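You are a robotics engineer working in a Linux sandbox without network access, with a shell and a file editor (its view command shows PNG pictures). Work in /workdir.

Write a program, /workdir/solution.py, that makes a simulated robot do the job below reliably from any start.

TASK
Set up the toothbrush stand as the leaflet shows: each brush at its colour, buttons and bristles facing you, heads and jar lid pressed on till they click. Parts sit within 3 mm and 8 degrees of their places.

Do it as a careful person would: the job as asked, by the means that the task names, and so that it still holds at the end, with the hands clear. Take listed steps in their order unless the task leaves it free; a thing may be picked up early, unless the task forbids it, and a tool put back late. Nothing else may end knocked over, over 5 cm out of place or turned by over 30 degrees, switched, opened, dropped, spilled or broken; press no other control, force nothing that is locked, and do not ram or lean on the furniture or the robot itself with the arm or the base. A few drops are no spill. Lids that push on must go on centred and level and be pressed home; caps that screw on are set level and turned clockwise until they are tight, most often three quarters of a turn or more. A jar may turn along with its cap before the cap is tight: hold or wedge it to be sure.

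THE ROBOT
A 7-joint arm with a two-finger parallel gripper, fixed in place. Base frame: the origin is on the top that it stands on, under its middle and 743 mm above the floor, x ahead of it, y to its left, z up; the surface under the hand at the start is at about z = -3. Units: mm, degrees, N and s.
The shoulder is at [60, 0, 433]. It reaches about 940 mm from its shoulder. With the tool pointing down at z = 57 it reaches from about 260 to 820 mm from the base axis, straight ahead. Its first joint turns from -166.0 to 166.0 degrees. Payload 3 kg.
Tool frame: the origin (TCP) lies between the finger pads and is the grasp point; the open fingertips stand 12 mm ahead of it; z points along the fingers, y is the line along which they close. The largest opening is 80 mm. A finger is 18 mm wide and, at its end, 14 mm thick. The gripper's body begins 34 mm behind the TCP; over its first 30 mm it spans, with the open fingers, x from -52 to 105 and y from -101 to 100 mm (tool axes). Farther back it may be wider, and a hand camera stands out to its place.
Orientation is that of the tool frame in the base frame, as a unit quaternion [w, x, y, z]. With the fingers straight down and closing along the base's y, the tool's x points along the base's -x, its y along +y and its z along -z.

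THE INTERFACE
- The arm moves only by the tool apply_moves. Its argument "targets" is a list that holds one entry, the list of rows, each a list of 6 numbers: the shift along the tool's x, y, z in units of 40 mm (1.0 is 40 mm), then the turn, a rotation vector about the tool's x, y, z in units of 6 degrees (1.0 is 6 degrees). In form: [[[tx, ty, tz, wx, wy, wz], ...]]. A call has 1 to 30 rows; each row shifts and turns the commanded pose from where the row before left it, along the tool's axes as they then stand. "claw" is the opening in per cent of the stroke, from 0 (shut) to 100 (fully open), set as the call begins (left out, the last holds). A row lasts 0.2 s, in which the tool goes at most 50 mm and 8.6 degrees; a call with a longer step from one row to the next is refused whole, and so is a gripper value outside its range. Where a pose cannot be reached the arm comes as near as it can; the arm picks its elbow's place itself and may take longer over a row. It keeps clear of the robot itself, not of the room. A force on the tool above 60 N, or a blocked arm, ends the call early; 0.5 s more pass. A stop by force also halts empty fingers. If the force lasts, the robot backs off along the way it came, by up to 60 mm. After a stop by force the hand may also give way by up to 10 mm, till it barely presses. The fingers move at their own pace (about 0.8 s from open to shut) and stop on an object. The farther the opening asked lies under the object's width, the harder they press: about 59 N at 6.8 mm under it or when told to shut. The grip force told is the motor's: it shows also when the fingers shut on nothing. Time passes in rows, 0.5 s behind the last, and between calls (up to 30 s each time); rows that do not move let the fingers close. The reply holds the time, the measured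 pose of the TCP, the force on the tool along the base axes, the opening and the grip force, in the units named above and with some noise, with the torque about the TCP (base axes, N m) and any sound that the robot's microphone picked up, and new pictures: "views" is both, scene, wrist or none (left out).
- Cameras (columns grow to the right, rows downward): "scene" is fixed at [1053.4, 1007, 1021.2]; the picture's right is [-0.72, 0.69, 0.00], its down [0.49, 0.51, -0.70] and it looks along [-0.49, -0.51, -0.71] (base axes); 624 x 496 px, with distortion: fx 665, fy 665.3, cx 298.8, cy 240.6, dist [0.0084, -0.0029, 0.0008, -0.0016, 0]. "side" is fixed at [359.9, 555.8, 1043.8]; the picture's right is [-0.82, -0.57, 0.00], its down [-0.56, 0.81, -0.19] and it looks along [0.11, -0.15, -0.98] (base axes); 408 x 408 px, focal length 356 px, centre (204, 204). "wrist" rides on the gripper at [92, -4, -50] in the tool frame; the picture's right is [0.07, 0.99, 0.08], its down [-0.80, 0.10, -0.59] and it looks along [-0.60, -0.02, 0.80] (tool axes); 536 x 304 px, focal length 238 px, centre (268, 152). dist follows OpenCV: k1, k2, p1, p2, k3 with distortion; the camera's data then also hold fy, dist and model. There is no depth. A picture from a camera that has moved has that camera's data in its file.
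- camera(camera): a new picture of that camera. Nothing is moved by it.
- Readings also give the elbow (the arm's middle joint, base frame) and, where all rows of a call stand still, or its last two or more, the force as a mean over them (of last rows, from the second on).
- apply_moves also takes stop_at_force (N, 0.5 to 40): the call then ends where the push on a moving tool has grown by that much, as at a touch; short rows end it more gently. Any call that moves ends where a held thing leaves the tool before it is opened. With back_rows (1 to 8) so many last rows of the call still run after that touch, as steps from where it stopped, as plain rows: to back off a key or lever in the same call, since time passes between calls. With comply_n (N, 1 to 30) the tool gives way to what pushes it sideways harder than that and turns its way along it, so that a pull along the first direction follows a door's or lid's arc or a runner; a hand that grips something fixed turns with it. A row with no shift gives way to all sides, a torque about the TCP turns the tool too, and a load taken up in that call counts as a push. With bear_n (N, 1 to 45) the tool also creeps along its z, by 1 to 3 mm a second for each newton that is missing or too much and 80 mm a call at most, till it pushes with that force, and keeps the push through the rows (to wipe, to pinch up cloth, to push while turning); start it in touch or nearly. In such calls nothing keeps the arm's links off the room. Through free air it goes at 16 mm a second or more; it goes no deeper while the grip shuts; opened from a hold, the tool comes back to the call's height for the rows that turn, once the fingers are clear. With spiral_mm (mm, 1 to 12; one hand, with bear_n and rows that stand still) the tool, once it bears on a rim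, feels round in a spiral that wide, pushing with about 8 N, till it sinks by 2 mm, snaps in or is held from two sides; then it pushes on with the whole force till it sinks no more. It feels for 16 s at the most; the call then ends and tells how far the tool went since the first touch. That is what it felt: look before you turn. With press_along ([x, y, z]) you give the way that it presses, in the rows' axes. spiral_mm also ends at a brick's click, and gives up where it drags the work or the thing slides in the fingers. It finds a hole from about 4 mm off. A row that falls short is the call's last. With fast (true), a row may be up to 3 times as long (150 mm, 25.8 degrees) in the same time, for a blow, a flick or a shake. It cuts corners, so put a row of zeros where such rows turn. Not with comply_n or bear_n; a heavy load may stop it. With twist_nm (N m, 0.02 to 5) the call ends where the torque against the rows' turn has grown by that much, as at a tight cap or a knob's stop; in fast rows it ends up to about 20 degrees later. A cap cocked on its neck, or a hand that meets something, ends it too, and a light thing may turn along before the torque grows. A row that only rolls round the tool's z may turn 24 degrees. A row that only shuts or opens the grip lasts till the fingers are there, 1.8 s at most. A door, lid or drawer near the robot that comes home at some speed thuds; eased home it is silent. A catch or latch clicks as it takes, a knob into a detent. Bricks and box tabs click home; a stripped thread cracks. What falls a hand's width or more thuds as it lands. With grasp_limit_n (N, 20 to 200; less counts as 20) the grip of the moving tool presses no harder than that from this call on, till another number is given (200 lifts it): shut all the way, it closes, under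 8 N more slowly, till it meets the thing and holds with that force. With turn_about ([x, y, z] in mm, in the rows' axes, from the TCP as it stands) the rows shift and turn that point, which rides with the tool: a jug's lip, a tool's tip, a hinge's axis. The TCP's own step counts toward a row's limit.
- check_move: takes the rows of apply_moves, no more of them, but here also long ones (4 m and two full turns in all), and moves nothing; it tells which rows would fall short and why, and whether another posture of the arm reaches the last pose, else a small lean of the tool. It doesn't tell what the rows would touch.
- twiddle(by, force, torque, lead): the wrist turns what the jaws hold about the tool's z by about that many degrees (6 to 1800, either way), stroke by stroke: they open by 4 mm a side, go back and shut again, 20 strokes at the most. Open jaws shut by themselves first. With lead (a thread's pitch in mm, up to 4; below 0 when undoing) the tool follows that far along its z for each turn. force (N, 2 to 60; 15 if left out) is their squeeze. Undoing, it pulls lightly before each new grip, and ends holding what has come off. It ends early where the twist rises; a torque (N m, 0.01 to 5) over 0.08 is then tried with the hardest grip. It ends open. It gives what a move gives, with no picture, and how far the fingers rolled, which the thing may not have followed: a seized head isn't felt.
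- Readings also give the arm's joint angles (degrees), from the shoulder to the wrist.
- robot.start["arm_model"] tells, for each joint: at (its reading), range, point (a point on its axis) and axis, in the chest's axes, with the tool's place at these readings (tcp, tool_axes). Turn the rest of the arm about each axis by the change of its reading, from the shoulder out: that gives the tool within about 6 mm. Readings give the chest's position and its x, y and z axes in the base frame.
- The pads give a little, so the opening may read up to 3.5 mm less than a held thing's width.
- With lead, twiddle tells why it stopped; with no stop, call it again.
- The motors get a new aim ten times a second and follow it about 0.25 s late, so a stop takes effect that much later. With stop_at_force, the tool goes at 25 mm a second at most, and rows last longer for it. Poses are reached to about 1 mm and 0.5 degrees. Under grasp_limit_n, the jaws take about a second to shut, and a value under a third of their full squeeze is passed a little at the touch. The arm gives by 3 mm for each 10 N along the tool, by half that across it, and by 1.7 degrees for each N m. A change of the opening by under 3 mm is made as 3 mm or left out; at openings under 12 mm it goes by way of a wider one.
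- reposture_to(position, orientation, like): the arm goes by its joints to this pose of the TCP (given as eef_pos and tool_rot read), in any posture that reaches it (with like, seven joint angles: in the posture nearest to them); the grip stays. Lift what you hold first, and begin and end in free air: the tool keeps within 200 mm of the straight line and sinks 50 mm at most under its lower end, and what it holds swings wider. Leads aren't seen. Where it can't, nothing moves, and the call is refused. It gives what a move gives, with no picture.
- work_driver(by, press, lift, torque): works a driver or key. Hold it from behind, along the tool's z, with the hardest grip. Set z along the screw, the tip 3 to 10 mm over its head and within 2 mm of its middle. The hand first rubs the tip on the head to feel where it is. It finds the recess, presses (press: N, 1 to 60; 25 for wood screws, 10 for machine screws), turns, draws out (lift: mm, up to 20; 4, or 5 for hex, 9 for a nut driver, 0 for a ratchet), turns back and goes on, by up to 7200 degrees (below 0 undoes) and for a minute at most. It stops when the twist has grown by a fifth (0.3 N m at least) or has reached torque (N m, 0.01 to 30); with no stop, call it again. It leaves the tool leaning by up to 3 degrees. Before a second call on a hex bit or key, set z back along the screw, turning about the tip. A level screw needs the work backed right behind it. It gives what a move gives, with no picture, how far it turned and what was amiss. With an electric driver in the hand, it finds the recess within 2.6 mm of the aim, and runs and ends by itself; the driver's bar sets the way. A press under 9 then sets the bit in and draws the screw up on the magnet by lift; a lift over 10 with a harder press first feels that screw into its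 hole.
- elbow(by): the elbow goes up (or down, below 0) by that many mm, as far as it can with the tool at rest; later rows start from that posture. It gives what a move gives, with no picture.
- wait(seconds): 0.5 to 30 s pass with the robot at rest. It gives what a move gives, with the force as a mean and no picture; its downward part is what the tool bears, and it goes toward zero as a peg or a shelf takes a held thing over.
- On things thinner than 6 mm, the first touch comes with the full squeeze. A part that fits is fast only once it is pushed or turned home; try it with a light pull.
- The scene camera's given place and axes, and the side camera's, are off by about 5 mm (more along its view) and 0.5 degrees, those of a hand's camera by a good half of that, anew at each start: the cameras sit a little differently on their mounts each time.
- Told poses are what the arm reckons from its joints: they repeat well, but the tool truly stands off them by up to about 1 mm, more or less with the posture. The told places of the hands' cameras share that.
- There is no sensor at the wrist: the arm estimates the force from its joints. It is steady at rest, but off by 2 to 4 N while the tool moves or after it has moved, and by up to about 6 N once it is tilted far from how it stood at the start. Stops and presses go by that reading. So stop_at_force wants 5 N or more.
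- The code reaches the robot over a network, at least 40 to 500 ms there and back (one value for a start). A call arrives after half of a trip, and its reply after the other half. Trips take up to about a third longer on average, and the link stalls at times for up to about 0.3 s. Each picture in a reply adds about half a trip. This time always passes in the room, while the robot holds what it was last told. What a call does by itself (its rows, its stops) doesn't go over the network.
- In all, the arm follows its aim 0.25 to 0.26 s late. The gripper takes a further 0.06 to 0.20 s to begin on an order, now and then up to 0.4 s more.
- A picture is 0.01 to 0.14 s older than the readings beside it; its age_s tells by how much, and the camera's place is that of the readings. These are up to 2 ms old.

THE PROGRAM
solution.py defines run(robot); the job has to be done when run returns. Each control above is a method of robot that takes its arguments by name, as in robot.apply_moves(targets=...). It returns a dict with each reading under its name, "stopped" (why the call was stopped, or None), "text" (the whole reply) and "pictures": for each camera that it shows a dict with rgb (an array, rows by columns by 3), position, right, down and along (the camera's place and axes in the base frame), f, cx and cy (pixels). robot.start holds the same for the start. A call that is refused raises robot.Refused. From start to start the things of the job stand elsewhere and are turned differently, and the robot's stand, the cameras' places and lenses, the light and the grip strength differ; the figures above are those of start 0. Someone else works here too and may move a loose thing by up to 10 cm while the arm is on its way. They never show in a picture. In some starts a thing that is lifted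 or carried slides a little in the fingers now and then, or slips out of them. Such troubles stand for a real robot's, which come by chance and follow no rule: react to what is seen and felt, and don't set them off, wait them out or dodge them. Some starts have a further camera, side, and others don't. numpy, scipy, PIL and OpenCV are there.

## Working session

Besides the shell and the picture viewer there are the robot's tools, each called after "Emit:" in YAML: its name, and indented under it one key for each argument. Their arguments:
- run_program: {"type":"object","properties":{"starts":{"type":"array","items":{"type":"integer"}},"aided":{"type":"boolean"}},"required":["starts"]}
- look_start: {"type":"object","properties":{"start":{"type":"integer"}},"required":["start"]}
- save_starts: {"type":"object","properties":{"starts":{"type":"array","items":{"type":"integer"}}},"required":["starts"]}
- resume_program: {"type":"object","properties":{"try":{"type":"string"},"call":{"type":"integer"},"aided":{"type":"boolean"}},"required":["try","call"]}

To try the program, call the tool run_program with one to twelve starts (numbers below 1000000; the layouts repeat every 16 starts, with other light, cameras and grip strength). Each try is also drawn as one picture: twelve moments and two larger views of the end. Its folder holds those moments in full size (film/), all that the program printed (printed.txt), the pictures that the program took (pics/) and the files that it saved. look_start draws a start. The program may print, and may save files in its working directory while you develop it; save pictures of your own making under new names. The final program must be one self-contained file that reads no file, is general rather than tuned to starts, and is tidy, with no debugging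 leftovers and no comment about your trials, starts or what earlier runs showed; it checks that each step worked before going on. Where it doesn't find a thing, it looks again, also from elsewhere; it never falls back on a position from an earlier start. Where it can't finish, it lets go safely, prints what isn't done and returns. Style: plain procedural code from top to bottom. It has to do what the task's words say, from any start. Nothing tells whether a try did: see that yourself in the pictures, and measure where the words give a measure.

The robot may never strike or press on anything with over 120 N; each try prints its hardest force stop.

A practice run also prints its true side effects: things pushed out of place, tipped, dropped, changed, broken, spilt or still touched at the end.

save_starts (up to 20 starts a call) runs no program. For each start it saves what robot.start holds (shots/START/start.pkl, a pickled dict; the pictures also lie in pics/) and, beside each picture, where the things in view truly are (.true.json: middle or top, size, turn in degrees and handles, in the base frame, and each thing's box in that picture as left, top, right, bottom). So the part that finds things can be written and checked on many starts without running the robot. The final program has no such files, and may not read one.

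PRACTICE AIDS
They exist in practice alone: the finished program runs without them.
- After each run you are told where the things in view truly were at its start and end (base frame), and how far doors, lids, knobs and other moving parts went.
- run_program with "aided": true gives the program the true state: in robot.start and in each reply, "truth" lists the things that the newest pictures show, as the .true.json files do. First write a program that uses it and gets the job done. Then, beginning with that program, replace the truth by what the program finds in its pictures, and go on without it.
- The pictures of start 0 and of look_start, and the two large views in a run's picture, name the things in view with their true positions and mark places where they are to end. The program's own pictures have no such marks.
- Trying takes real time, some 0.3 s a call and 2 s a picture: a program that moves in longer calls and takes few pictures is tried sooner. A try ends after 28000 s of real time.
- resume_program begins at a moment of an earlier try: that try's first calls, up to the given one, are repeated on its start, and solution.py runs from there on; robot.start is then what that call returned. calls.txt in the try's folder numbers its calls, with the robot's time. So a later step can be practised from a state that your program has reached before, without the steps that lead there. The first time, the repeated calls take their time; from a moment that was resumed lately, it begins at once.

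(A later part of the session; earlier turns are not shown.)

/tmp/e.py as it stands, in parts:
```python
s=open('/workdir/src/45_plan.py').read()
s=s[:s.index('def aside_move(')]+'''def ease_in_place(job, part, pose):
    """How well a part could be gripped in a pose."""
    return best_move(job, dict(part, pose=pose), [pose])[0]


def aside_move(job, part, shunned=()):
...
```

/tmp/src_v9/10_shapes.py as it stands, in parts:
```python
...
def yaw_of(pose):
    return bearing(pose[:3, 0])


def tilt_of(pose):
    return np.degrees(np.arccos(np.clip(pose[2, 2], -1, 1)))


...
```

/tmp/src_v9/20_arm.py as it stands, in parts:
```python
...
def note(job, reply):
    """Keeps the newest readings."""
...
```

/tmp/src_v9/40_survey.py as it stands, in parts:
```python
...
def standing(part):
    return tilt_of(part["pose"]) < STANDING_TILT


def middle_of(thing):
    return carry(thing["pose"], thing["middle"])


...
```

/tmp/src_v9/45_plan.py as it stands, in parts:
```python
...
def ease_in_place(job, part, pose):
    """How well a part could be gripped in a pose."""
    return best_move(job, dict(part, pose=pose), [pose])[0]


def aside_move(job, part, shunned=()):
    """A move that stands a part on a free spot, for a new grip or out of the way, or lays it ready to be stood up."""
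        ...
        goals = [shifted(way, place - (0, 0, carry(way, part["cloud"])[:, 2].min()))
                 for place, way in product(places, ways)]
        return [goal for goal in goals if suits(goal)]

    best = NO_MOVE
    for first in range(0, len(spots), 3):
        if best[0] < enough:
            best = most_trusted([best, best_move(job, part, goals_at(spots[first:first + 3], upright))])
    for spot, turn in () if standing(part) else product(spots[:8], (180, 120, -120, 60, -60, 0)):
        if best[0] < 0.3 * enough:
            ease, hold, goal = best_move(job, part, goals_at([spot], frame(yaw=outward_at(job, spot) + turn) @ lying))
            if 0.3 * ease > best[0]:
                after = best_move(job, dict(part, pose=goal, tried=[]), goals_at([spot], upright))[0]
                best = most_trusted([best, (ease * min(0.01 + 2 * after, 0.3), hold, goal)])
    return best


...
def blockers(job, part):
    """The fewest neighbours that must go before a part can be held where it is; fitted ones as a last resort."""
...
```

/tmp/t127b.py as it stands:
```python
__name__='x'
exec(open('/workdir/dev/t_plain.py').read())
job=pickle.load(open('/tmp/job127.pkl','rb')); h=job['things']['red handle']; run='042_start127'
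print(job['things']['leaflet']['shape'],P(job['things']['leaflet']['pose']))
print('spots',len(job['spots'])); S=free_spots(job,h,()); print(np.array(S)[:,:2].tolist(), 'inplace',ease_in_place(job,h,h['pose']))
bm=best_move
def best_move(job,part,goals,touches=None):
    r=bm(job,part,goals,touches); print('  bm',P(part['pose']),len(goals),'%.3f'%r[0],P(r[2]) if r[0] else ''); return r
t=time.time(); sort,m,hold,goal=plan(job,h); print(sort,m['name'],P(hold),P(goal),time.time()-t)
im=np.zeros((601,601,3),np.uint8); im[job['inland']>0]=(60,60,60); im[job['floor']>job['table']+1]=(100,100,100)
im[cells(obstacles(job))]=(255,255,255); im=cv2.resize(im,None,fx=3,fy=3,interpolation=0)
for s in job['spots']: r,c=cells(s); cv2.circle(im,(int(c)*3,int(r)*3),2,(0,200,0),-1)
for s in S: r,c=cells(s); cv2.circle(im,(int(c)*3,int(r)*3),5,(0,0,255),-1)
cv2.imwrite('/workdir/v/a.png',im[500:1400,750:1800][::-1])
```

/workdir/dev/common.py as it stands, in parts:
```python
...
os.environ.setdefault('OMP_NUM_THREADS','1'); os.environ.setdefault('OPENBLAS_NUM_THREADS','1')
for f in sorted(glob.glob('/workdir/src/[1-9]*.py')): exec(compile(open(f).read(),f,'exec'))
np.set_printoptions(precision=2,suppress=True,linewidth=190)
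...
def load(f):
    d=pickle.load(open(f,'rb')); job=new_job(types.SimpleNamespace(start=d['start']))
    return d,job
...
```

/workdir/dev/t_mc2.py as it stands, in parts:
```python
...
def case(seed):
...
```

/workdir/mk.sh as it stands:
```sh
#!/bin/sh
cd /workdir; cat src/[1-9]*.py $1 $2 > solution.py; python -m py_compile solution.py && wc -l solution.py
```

View /workdir/v/a.png

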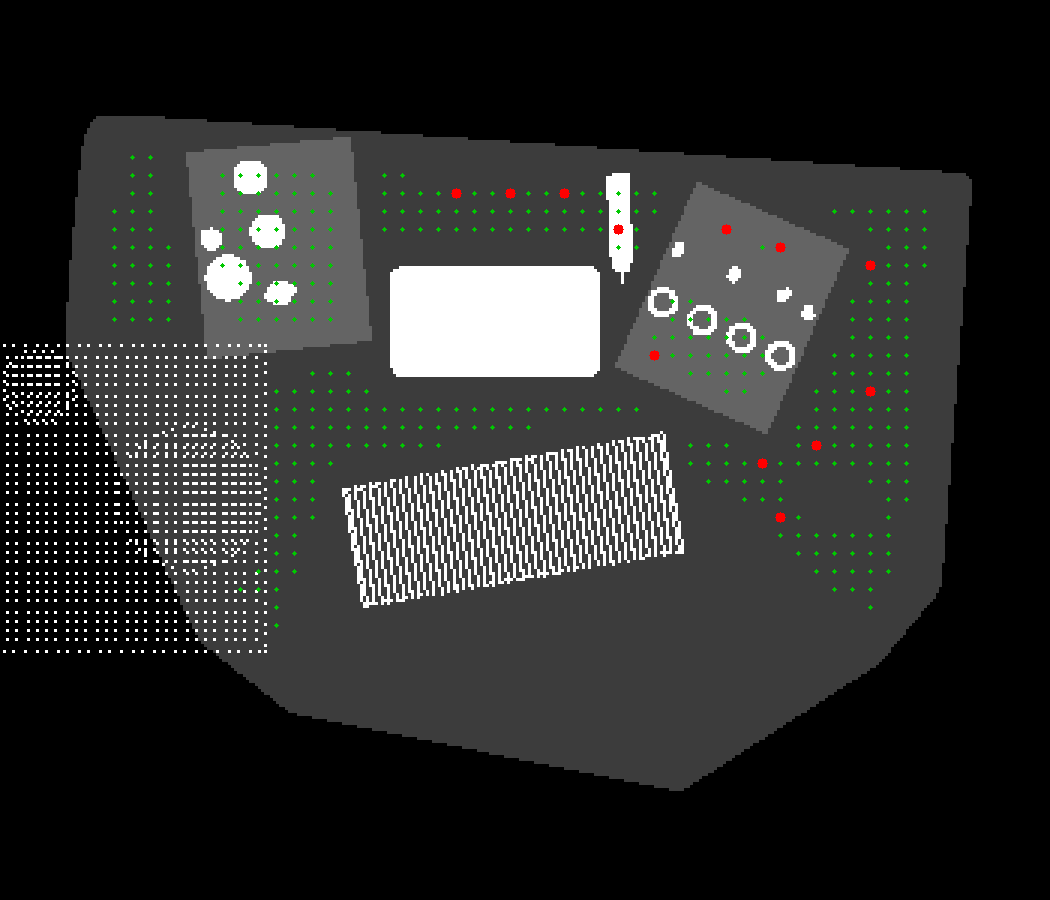

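```bash
cd /workdir && cat dev/t_mc2.py; python - <<'E'
def sub(p,a,b):
    p='/workdir/src/'+p; s=open(p).read(); assert s.count(a)==1,(p,a); open(p,'w').write(s.replace(a,b))
sub('45_plan.py','''    for spot, turn in () if standing(part) else product(spots[:8], (180, 120, -120, 60, -60, 0)):
''','''    to_beat = 2 * best[0]    # laying it anew has to pay; after many tries, the handiest spots are passed over
    for spot, turn in () if standing(part) else product(spots[part["tries"] // 7:9], (180, 120, -120, 60, -60, 0)):
''')
sub('45_plan.py','min(0.01 + 2 * after, 0.3)','min(0.01 + 2 * (after - to_beat), 0.3)')
E
python /tmp/t127b.py | tail -32
```

```text
# natural-drop planning Monte Carlo: t_mc2.py first count step
exec(open('/workdir/dev/common.py').read())
RUNS=[os.path.basename(os.path.dirname(f)) for f in sorted(glob.glob('/workdir/runs/01[89]_*/rec.pkl')) if '61' not in f and '63' not in f]
def clear(job,p,q,c): return min(room_round(p['shape'],q,c,1),above_floor(job,carry(q,p['cloud'][::3])).min()+.3)
def settle_on(job,p,xy,head,spin,tilts):
    c=obstacles(job,[p]); c=c[np.hypot(*(c[:,:2]-xy).T)<150]; best=None
    for tilt in tilts:
        q=frame((*xy,0),head,tilt)@frame(-p['middle'],spin); q=raised(q,job['table']-carry(q,p['cloud'])[:,2].min())
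        for h in np.arange(46,-1,-1.):
            if clear(job,p,raised(q,h),c)<.3: break
        q=raised(q,h); z=carry(q,p['middle'])[2]
        if best is None or z<best[0]: best=z,q,h
    return best[1:]
def case(seed):
    rng=np.random.default_rng(seed); run=rng.choice(RUNS); R=rec(run); S=[s for s in R['states'] if s[0]=='put_in']; st=S[rng.integers(len(S))]
    job=job_at(R,st[3]); fix_leaflet(R,job); p=job['held']; vw=[v for v in R['views'] if v[3]>st[2]][0][0]
    path=route(job,vw['tool'],job['gap']); job['held']=None; p['tried']=[]; p['tries']=1; fl=job['floor']; job['floor']=cv2.erode(fl,disc(4))
    while True:
        k=rng.integers(len(path)); q=path[k]@job['grip']; head=rng.uniform(0,360); xy=q[:2,3]+(path[k]-path[max(k-1,0)])[:2,3]*.6
        up=p['kind'] in('lid','rail') or p['kind'] in('jar','cup') and rng.random()<.7
        xy=xy+rng.normal(0,30 if p['kind']=='head' else 12,2)+(0 if up else heading([head])[0]*p['middle'][2])
        q,h=settle_on(job,p,xy,yaw_of(q) if p['kind']=='rail' else head,0 if up else rng.choice([0,90,180,270,rng.uniform(0,360)]),range(-15,16,3) if up else range(66,115,3))
        if h<34 and carry(inverse(job['things']['leaflet']['pose']),carry(q,p['middle']))[1]<0: break
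    if not up and p['kind'] in('handle','timer','jar') and abs(tilt_of(q)-90)<2:
        c=obstacles(job,[p]); way=frame(yaw=head+rng.choice([90,-90]))[:3,0]*3
        for i in range(int(rng.exponential(25))):
            if clear(job,p,raised(shifted(q,way),2),c)<0 or job['inland'][cells(q[:3,3]+way)]<40: break
            q=shifted(q,way)
        q,h=settle_on(job,p,carry(q,p['middle'])[:2],head,rng.uniform(0,360),range(75,106,3))
    p['pose']=q; job['floor']=fl; return job,p,run
if __name__=='__main__':
  for seed in map(int,sys.argv[2:]) if sys.argv[1]=='l' else range(*map(int,sys.argv[1:])):
    try: job,p,run=case(seed)
    except Trouble: continue
    t=time.time(); m=inverse(job['things']['stand']['pose'])@p['pose']; o=[]; s=None
    for i in range(9):
        try: s,mv,h,g=plan(job,p)
        except Trouble: break
        o.append(s[0]+('' if mv is p else ':'+mv['kind']+'!'*mv['placed'])+'_'*int(tilt_of(g)>20 and s=='aside')); mv['pose']=g; mv['placed']=False
        if s=='sweep': p['pose']=settle_on(job,p,carry(g,p['middle'])[:2],*( (yaw_of(g),0,range(-15,16,3)) if standing(p) else (bearing(g[:3,2]),180-bearing(g[2]),range(66,115,3))))[0]
        if s=='fit': break
    print(seed,'ok' if s=='fit' else 'FAIL',run[-2:],p['kind'],carry(m,p['middle']).round(),'dir%.0f'%bearing(m[:3,2]),' '.join(o),'%.0fs'%(time.time()-t),flush=True)
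[{'levels': array([[  0.  ,   0.2 , 215.8 ,   1.8 ],
       [311.52,   0.2 , 215.8 ,   1.8 ]]), 'at': array([0., 0.]), 'hole': False, 'rims': (0, -1), 'paint': 'own'}] P[469.0 47.6 -4.7 y-170.1 t29.9]
spots 375
[[624.0, 360.0], [552.0, 408.0], [480.0, 408.0], [816.0, 48.0], [888.0, 72.0], [960.0, 312.0], [408.0, 408.0], [672.0, 192.0], [960.0, 144.0], [840.0, -24.0], [840.0, 336.0], [768.0, 360.0]] inplace 0.6748444649190701
  bm P[621.8 429.9 10.2 y2.9 t92.2] 1 0.675 P[621.8 429.9 10.2 y2.9 t92.2]
  bm P[548.6 196.7 12.0 y-179.7 t0.0] 1 1.000 P[548.6 196.7 12.0 y-179.7 t0.0]
  bm P[621.8 429.9 10.2 y2.9 t92.2] 1 0.675 P[621.8 429.9 10.2 y2.9 t92.2]
  bm P[621.8 429.9 10.2 y2.9 t92.2] 36 0.022 P[552.0 408.0 -4.8 y-150.0 t0.0]
  bm P[621.8 429.9 10.2 y2.9 t92.2] 36 0.022 P[888.0 72.0 -4.8 y30.0 t0.0]
  bm P[621.8 429.9 10.2 y2.9 t92.2] 36 0.022 P[408.0 408.0 -4.8 y-150.0 t0.0]
  bm P[621.8 429.9 10.2 y2.9 t92.2] 36 0.022 P[840.0 336.0 5.3 y60.0 t0.0]
  bm P[621.8 429.9 10.2 y2.9 t92.2] 0 0.000 
  bm P[621.8 429.9 10.2 y2.9 t92.2] 0 0.000 
  bm P[621.8 429.9 10.2 y2.9 t92.2] 12 0.765 P[620.9 430.7 8.6 y2.5 t90.0]
  bm P[620.9 430.7 8.6 y2.5 t90.0] 12 0.034 P[624.0 360.0 -4.8 y-150.0 t0.0]
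  bm P[621.8 429.9 10.2 y2.9 t92.2] 0 0.000 
  bm P[621.8 429.9 10.2 y2.9 t92.2] 0 0.000 
  bm P[621.8 429.9 10.2 y2.9 t92.2] 0 0.000 
  bm P[621.8 429.9 10.2 y2.9 t92.2] 0 0.000 
  bm P[621.8 429.9 10.2 y2.9 t92.2] 12 0.765 P[618.4 383.4 8.6 y-110.4 t90.0]
  bm P[618.4 383.4 8.6 y-110.4 t90.0] 12 0.691 P[552.0 408.0 -4.8 y30.0 t0.0]
aside red handle P[-1.1 7.3 69.1 y98.7 t67.5] P[618.4 383.4 8.6 y-110.4 t90.0] 9.87073540687561
```

```bash
cd /workdir && ls -d runs/03[015]_*/rec.pkl | wc -l && sed -e "s#'/workdir/runs/01\[89\]_\*/rec.pkl')) if '61' not in f and '63' not in f#'/workdir/runs/03[015]_*/rec.pkl'))#" -e "s/fix_leaflet(R,job); //" -e "s/        try: s,mv,h,g=plan(job,p)/        try: p['tries']+=1; s,mv,h,g=plan(job,p)/" -e "s/p\['tries'\]=1;/p['tries']=3;/" -e "s/run\[-2:\]/run[9:]/" dev/t_mc2.py > dev/t_mc3.py && diff dev/t_mc2.py dev/t_mc3.py | grep -c '^>' ; (timeout 3000 python dev/t_mc3.py 1000 1240 2 > /tmp/m1.txt 2>&1 & timeout 3000 python dev/t_mc3.py 1001 1240 2 > /tmp/m2.txt 2>&1; wait)
```

```text
19
5
Still running in the background as job /tmp/bash_jobs.1000/caa18fb21519 (pid 12613).
```

```bash
cat /tmp/m1.txt /tmp/m2.txt | awk '{n[$4]++; if($2=="ok") k[$4]++} END{for(x in n) printf "%s %d/%d; ", x,k[x],n[x]; print ""}'; cat /tmp/m1.txt /tmp/m2.txt | grep -v " ok " | cut -c1-140
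```

```text
jar 11/11; lid 11/11; rail 10/10; timer 11/11; tube 4/4; cup 4/5; handle 42/42; head 36/38; 
1047 FAIL 75 head [22.  1. 31.] dir-27  18s
1131 FAIL 79 cup [336. -22.  37.] dir121  6s
1133 FAIL 113 head [-339.   53.   28.] dir97  35s
```

```bash
cat /tmp/m1.txt /tmp/m2.txt | awk '{n[$4]++; if($2=="ok") k[$4]++} END{for(x in n) printf "%s %d/%d; ", x,k[x],n[x]; print ""}'; cat /tmp/m1.txt /tmp/m2.txt | grep -v " ok " | cut -c1-140; tail -qn1 /tmp/m1.txt /tmp/m2.txt; cat /tmp/m1.txt /tmp/m2.txt | grep " ok " | sed 's/.*dir[-0-9]* //; s/ [0-9]*s$//' | sort | uniq -c | sort -rn | head -30
```

```text
jar 16/16; lid 21/21; rail 14/14; timer 16/16; tube 9/9; cup 11/12; handle 72/73; head 60/63; 
1198 FAIL 90 head [-254.   47.   15.] dir-120 a:head a:head a:head s s 118s
1047 FAIL 75 head [22.  1. 31.] dir-27  18s
1131 FAIL 79 cup [336. -22.  37.] dir121  6s
1133 FAIL 113 head [-339.   53.   28.] dir97  35s
1179 FAIL 81 handle [-397.  112.   21.] dir-149 a:head s s s 317s
1238 ok 106 lid [352. -78.  17.] dir-130 f 1s
1207 ok 106 handle [-218.  150.   34.] dir-36 s s a_ a f 270s
    100 a f
     59 f
     27 a_ a f
     12 s a f
      4 a:handle! s a f
      3 s a_ a f
      2 a:head s a f
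      1 s s s a f
      1 s s a_ a f
      1 s s a f
      1 a_ s a f
      1 a:head s a:head a:head s a_ a f
      1 a:head a_ a f
      1 a:handle! s a_ a f
      1 a:handle! a_ a f
      1 a:handle! a:handle! a f
      1 a:handle! a f
      1 a:handle s a f
      1 a:handle a:handle a:head s a f
```

```bash
cd /workdir && cat > dev/mk127.py <<'E'
__name__='x'
exec(open('/workdir/dev/t_plain.py').read())
import zlib,base64
job=pickle.load(open('/tmp/job127.pkl','rb'))
S={k:job['robot'].start[k] for k in ('arm_model','chest position')}; del job['robot']
open('/workdir/dev/resume.py','w').write('''
import zlib as _z,base64 as _b
LEAFLET_STEPS=LEAFLET_STEPS[:2]
def survey(job):
    j,S=_pk.loads(_z.decompress(_b.b64decode(%r))); job.update(j); job['robot'].start.update(S); note(job,job['robot'].start)
'''%base64.b64encode(zlib.compress(pickle.dumps((job,S)))))
E
python dev/mk127.py && ./mk.sh dev/resume.py dev/hook.py
cat > /tmp/t1131.py <<'E'
__name__='x'
exec(open('/workdir/dev/t_mc3.py').read())
def P(a): return 'P[%.1f %.1f %.1f y%.1f t%.1f]'%(*a[:3,3],yaw_of(a),tilt_of(a))
job,p,run=case(1131); print(P(p['pose']),middle_of(p),ease_in_place(job,p,p['pose']),[b['name'] for b in blockers(job,p)])
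for q in job['parts'][9:]: print(q['name'],P(q['pose']))
rest={n:t for n,t in job['things'].items() if n not in('tube','timer','jar','lid')}
print(ease_in_place(dict(job,things=rest),p,p['pose']))
for b in blockers(job,p): print(b['name'],ease_in_place(job,b,b['pose']),aside_move(job,b,[middle_of(p)])[0])
E
python /tmp/t1131.py
```

```text
2188 solution.py
P[101.4 286.6 29.9 y-58.2 t87.0] [120.95 255.02  31.82] 0.0 []
cup P[101.4 286.6 29.9 y-58.2 t87.0]
tube P[171.3 273.5 4.6 y14.6 t0.0]
timer P[78.6 344.4 4.0 y9.2 t0.0]
jar P[154.4 355.3 4.2 y0.0 t0.0]
lid P[131.2 427.0 4.2 y-0.0 t0.0]
3.250008803860289e-06
```

Emit:
resume_program:
  try: "042_start127"
  call: 706
  aided: true

```text
start 127: the program ran to its end; ended at 1796 s after 0 calls; force stops 0; side effects: none; picture: runs/044_start127/film.png
truly, at the start (base frame, mm): toothbrush stand middle [458.0, 236.0, 15.0], turned -180.0 degrees; white brush rail middle [225.0, 338.0, 12.0], turned 108.0 degrees; red toothbrush handle middle [734.0, 238.0, 76.0], turned 35.0 degrees; red toothbrush head middle [843.0, 273.0, 43.0], turned 123.0 degrees; yellow toothbrush handle middle [681.0, 262.0, 76.0], turned 128.0 degrees; yellow toothbrush head middle [777.0, 298.0, 43.0], turned 157.0 degrees; green toothbrush handle middle [787.0, 214.0, 76.0], turned 48.0 degrees; green toothbrush head middle [876.0, 248.0, 43.0], turned 169.0 degrees; blue toothbrush handle middle [839.0, 191.0, 76.0], turned -42.0 degrees; blue toothbrush head middle [701.0, 333.0, 43.0], turned 161.0 degrees; teal rinsing cup middle [102.0, 294.0, 42.0], turned 20.0 degrees; pink toothpaste tube middle [171.0, 274.0, 60.0], turned 15.0 degrees; orange sand timer middle [79.0, 345.0, 40.0], turned -140.0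 degrees; white floss pick jar middle [154.0, 355.0, 25.0], turned -8.0 degrees; bamboo jar lid middle [131.0, 427.0, 12.0], turned 119.0 degrees; rinsing things board middle [167.0, 336.0, 0.0], turned -174.0 degrees
truly, at the end (base frame, mm): toothbrush stand middle [458.0, 236.0, 15.0], turned -180.0 degrees; white brush rail middle [458.0, 199.0, 21.0], turned -180.0 degrees; red toothbrush handle middle [625.0, 360.0, 7.0], turned 6.0 degrees; red toothbrush head middle [843.0, 273.0, 43.0], turned 123.0 degrees; yellow toothbrush handle middle [487.0, 196.0, 84.0], turned -178.0 degrees; yellow toothbrush head middle [777.0, 298.0, 43.0], turned 157.0 degrees; green toothbrush handle middle [429.0, 196.0, 84.0], turned -177.0 degrees; green toothbrush head middle [876.0, 248.0, 43.0], turned 169.0 degrees; blue toothbrush handle middle [368.0, 194.0, 84.0], turned 178.0 degrees; blue toothbrush head middle [701.0, 333.0, 43.0], turned 161.0 degrees; teal rinsing cup middle [102.0, 294.0, 42.0], turned 20.0 degrees; pink toothpaste tube middle [171.0, 274.0, 60.0], turned 15.0 degrees; orange sand timer middle [79.0, 345.0, 40.0], turned -140.0 degrees; white floss pick jar middle [154.0, 355.0, 25.0], turned -8.0 degrees; bamboo jar lid middle [131.0, 427.0, 12.0], turned 119.0 degrees; toothbrush board middle [772.0, 254.0, 6.0], turned 156.0 degrees
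unt"] = inverse(job["tool"]) @ new_view(job, robot.start["pictures"]["wrist"], True)["told"]
                                                        ~~~~~~~~~~~~~~~~~~~~~~~^^^^^^^^^
KeyError: 'wrist'

calls 0 pics 0 cpu 1
```

Emit:
resume_program:
  try: "042_start127"
  call: 704
  aided: true

```text
start 127: the program ran to its end; ended at 1994 s after 84 calls; force stops 0; side effects: none; picture: runs/045_start127/film.png
truly, at the start (base frame, mm): toothbrush stand middle [458.0, 236.0, 15.0], turned -180.0 degrees; white brush rail middle [225.0, 338.0, 12.0], turned 108.0 degrees; red toothbrush handle middle [734.0, 238.0, 76.0], turned 35.0 degrees; red toothbrush head middle [843.0, 273.0, 43.0], turned 123.0 degrees; yellow toothbrush handle middle [681.0, 262.0, 76.0], turned 128.0 degrees; yellow toothbrush head middle [777.0, 298.0, 43.0], turned 157.0 degrees; green toothbrush handle middle [787.0, 214.0, 76.0], turned 48.0 degrees; green toothbrush head middle [876.0, 248.0, 43.0], turned 169.0 degrees; blue toothbrush handle middle [839.0, 191.0, 76.0], turned -42.0 degrees; blue toothbrush head middle [701.0, 333.0, 43.0], turned 161.0 degrees; teal rinsing cup middle [102.0, 294.0, 42.0], turned 20.0 degrees; pink toothpaste tube middle [171.0, 274.0, 60.0], turned 15.0 degrees; orange sand timer middle [79.0, 345.0, 40.0], turned -140.0 degrees; white floss pick jar middle [154.0, 355.0, 25.0], turned -8.0 degrees; bamboo jar lid middle [131.0, 427.0, 12.0], turned 119.0 degrees; rinsing things board middle [167.0, 336.0, 0.0], turned -174.0 degrees
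truly, at the end (base frame, mm): toothbrush stand middle [458.0, 236.0, 15.0], turned -180.0 degrees; white brush rail middle [458.0, 199.0, 21.0], turned -180.0 degrees; red toothbrush handle middle [548.0, 196.0, 84.0], turned 178.0 degrees; red toothbrush head middle [843.0, 273.0, 43.0], turned 123.0 degrees; yellow toothbrush handle middle [487.0, 196.0, 84.0], turned -178.0 degrees; yellow toothbrush head middle [777.0, 298.0, 43.0], turned 157.0 degrees; green toothbrush handle middle [429.0, 196.0, 84.0], turned -177.0 degrees; green toothbrush head middle [876.0, 248.0, 43.0], turned 169.0 degrees; blue toothbrush handle middle [368.0, 194.0, 84.0], turned 178.0 degrees; blue toothbrush head middle [701.0, 333.0, 43.0], turned 161.0 degrees; teal rinsing cup middle [102.0, 294.0, 42.0], turned 20.0 degrees; pink toothpaste tube middle [171.0, 274.0, 60.0], turned 15.0 degrees; orange sand timer middle [79.0, 345.0, 40.0], turned -140.0 degrees; white floss pick jar middle [154.0, 355.0, 25.0], turned -8.0 degrees; bamboo jar lid middle [131.0, 427.0, 12.0], turned 119.0 degrees; rinsing things board middle [167.0, 336.0, 0.0], turned -174.0 degrees
Not fitted: red head, yellow head, green head, blue head, cup, tube, timer, jar, lid
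WORST xy,z,yaw,tilt [451.4 132.3  57.    0. ] red head [304.3 132.3  57.    0. ] yellow head [306.7 132.3  23.    0. ] green head [449.8 132.3  11.    0. ] blue head [360.  132.3  19.    0. ] cup [451.4   7.8   0.    0. ] tube [311.8   7.8  15.    0. ] timer [355.5   7.8   0.    0. ] jar [226.5   7.8   0.    0. ] lid [75.6 35.8  0.   0. ]
calls 84 pics 20 cpu 20
```

```bash
cd /workdir && rm -rf /tmp/src_v10 && cp -r src /tmp/src_v10 && ./mk.sh && python dev/lint.py; grep -c "dev hook\|base64\|truth" solution.py
```

```text
2094 solution.py
unused ['run']
work UNDEFINED {'trouble'}
run UNDEFINED {'trouble'}
0 long
0
```

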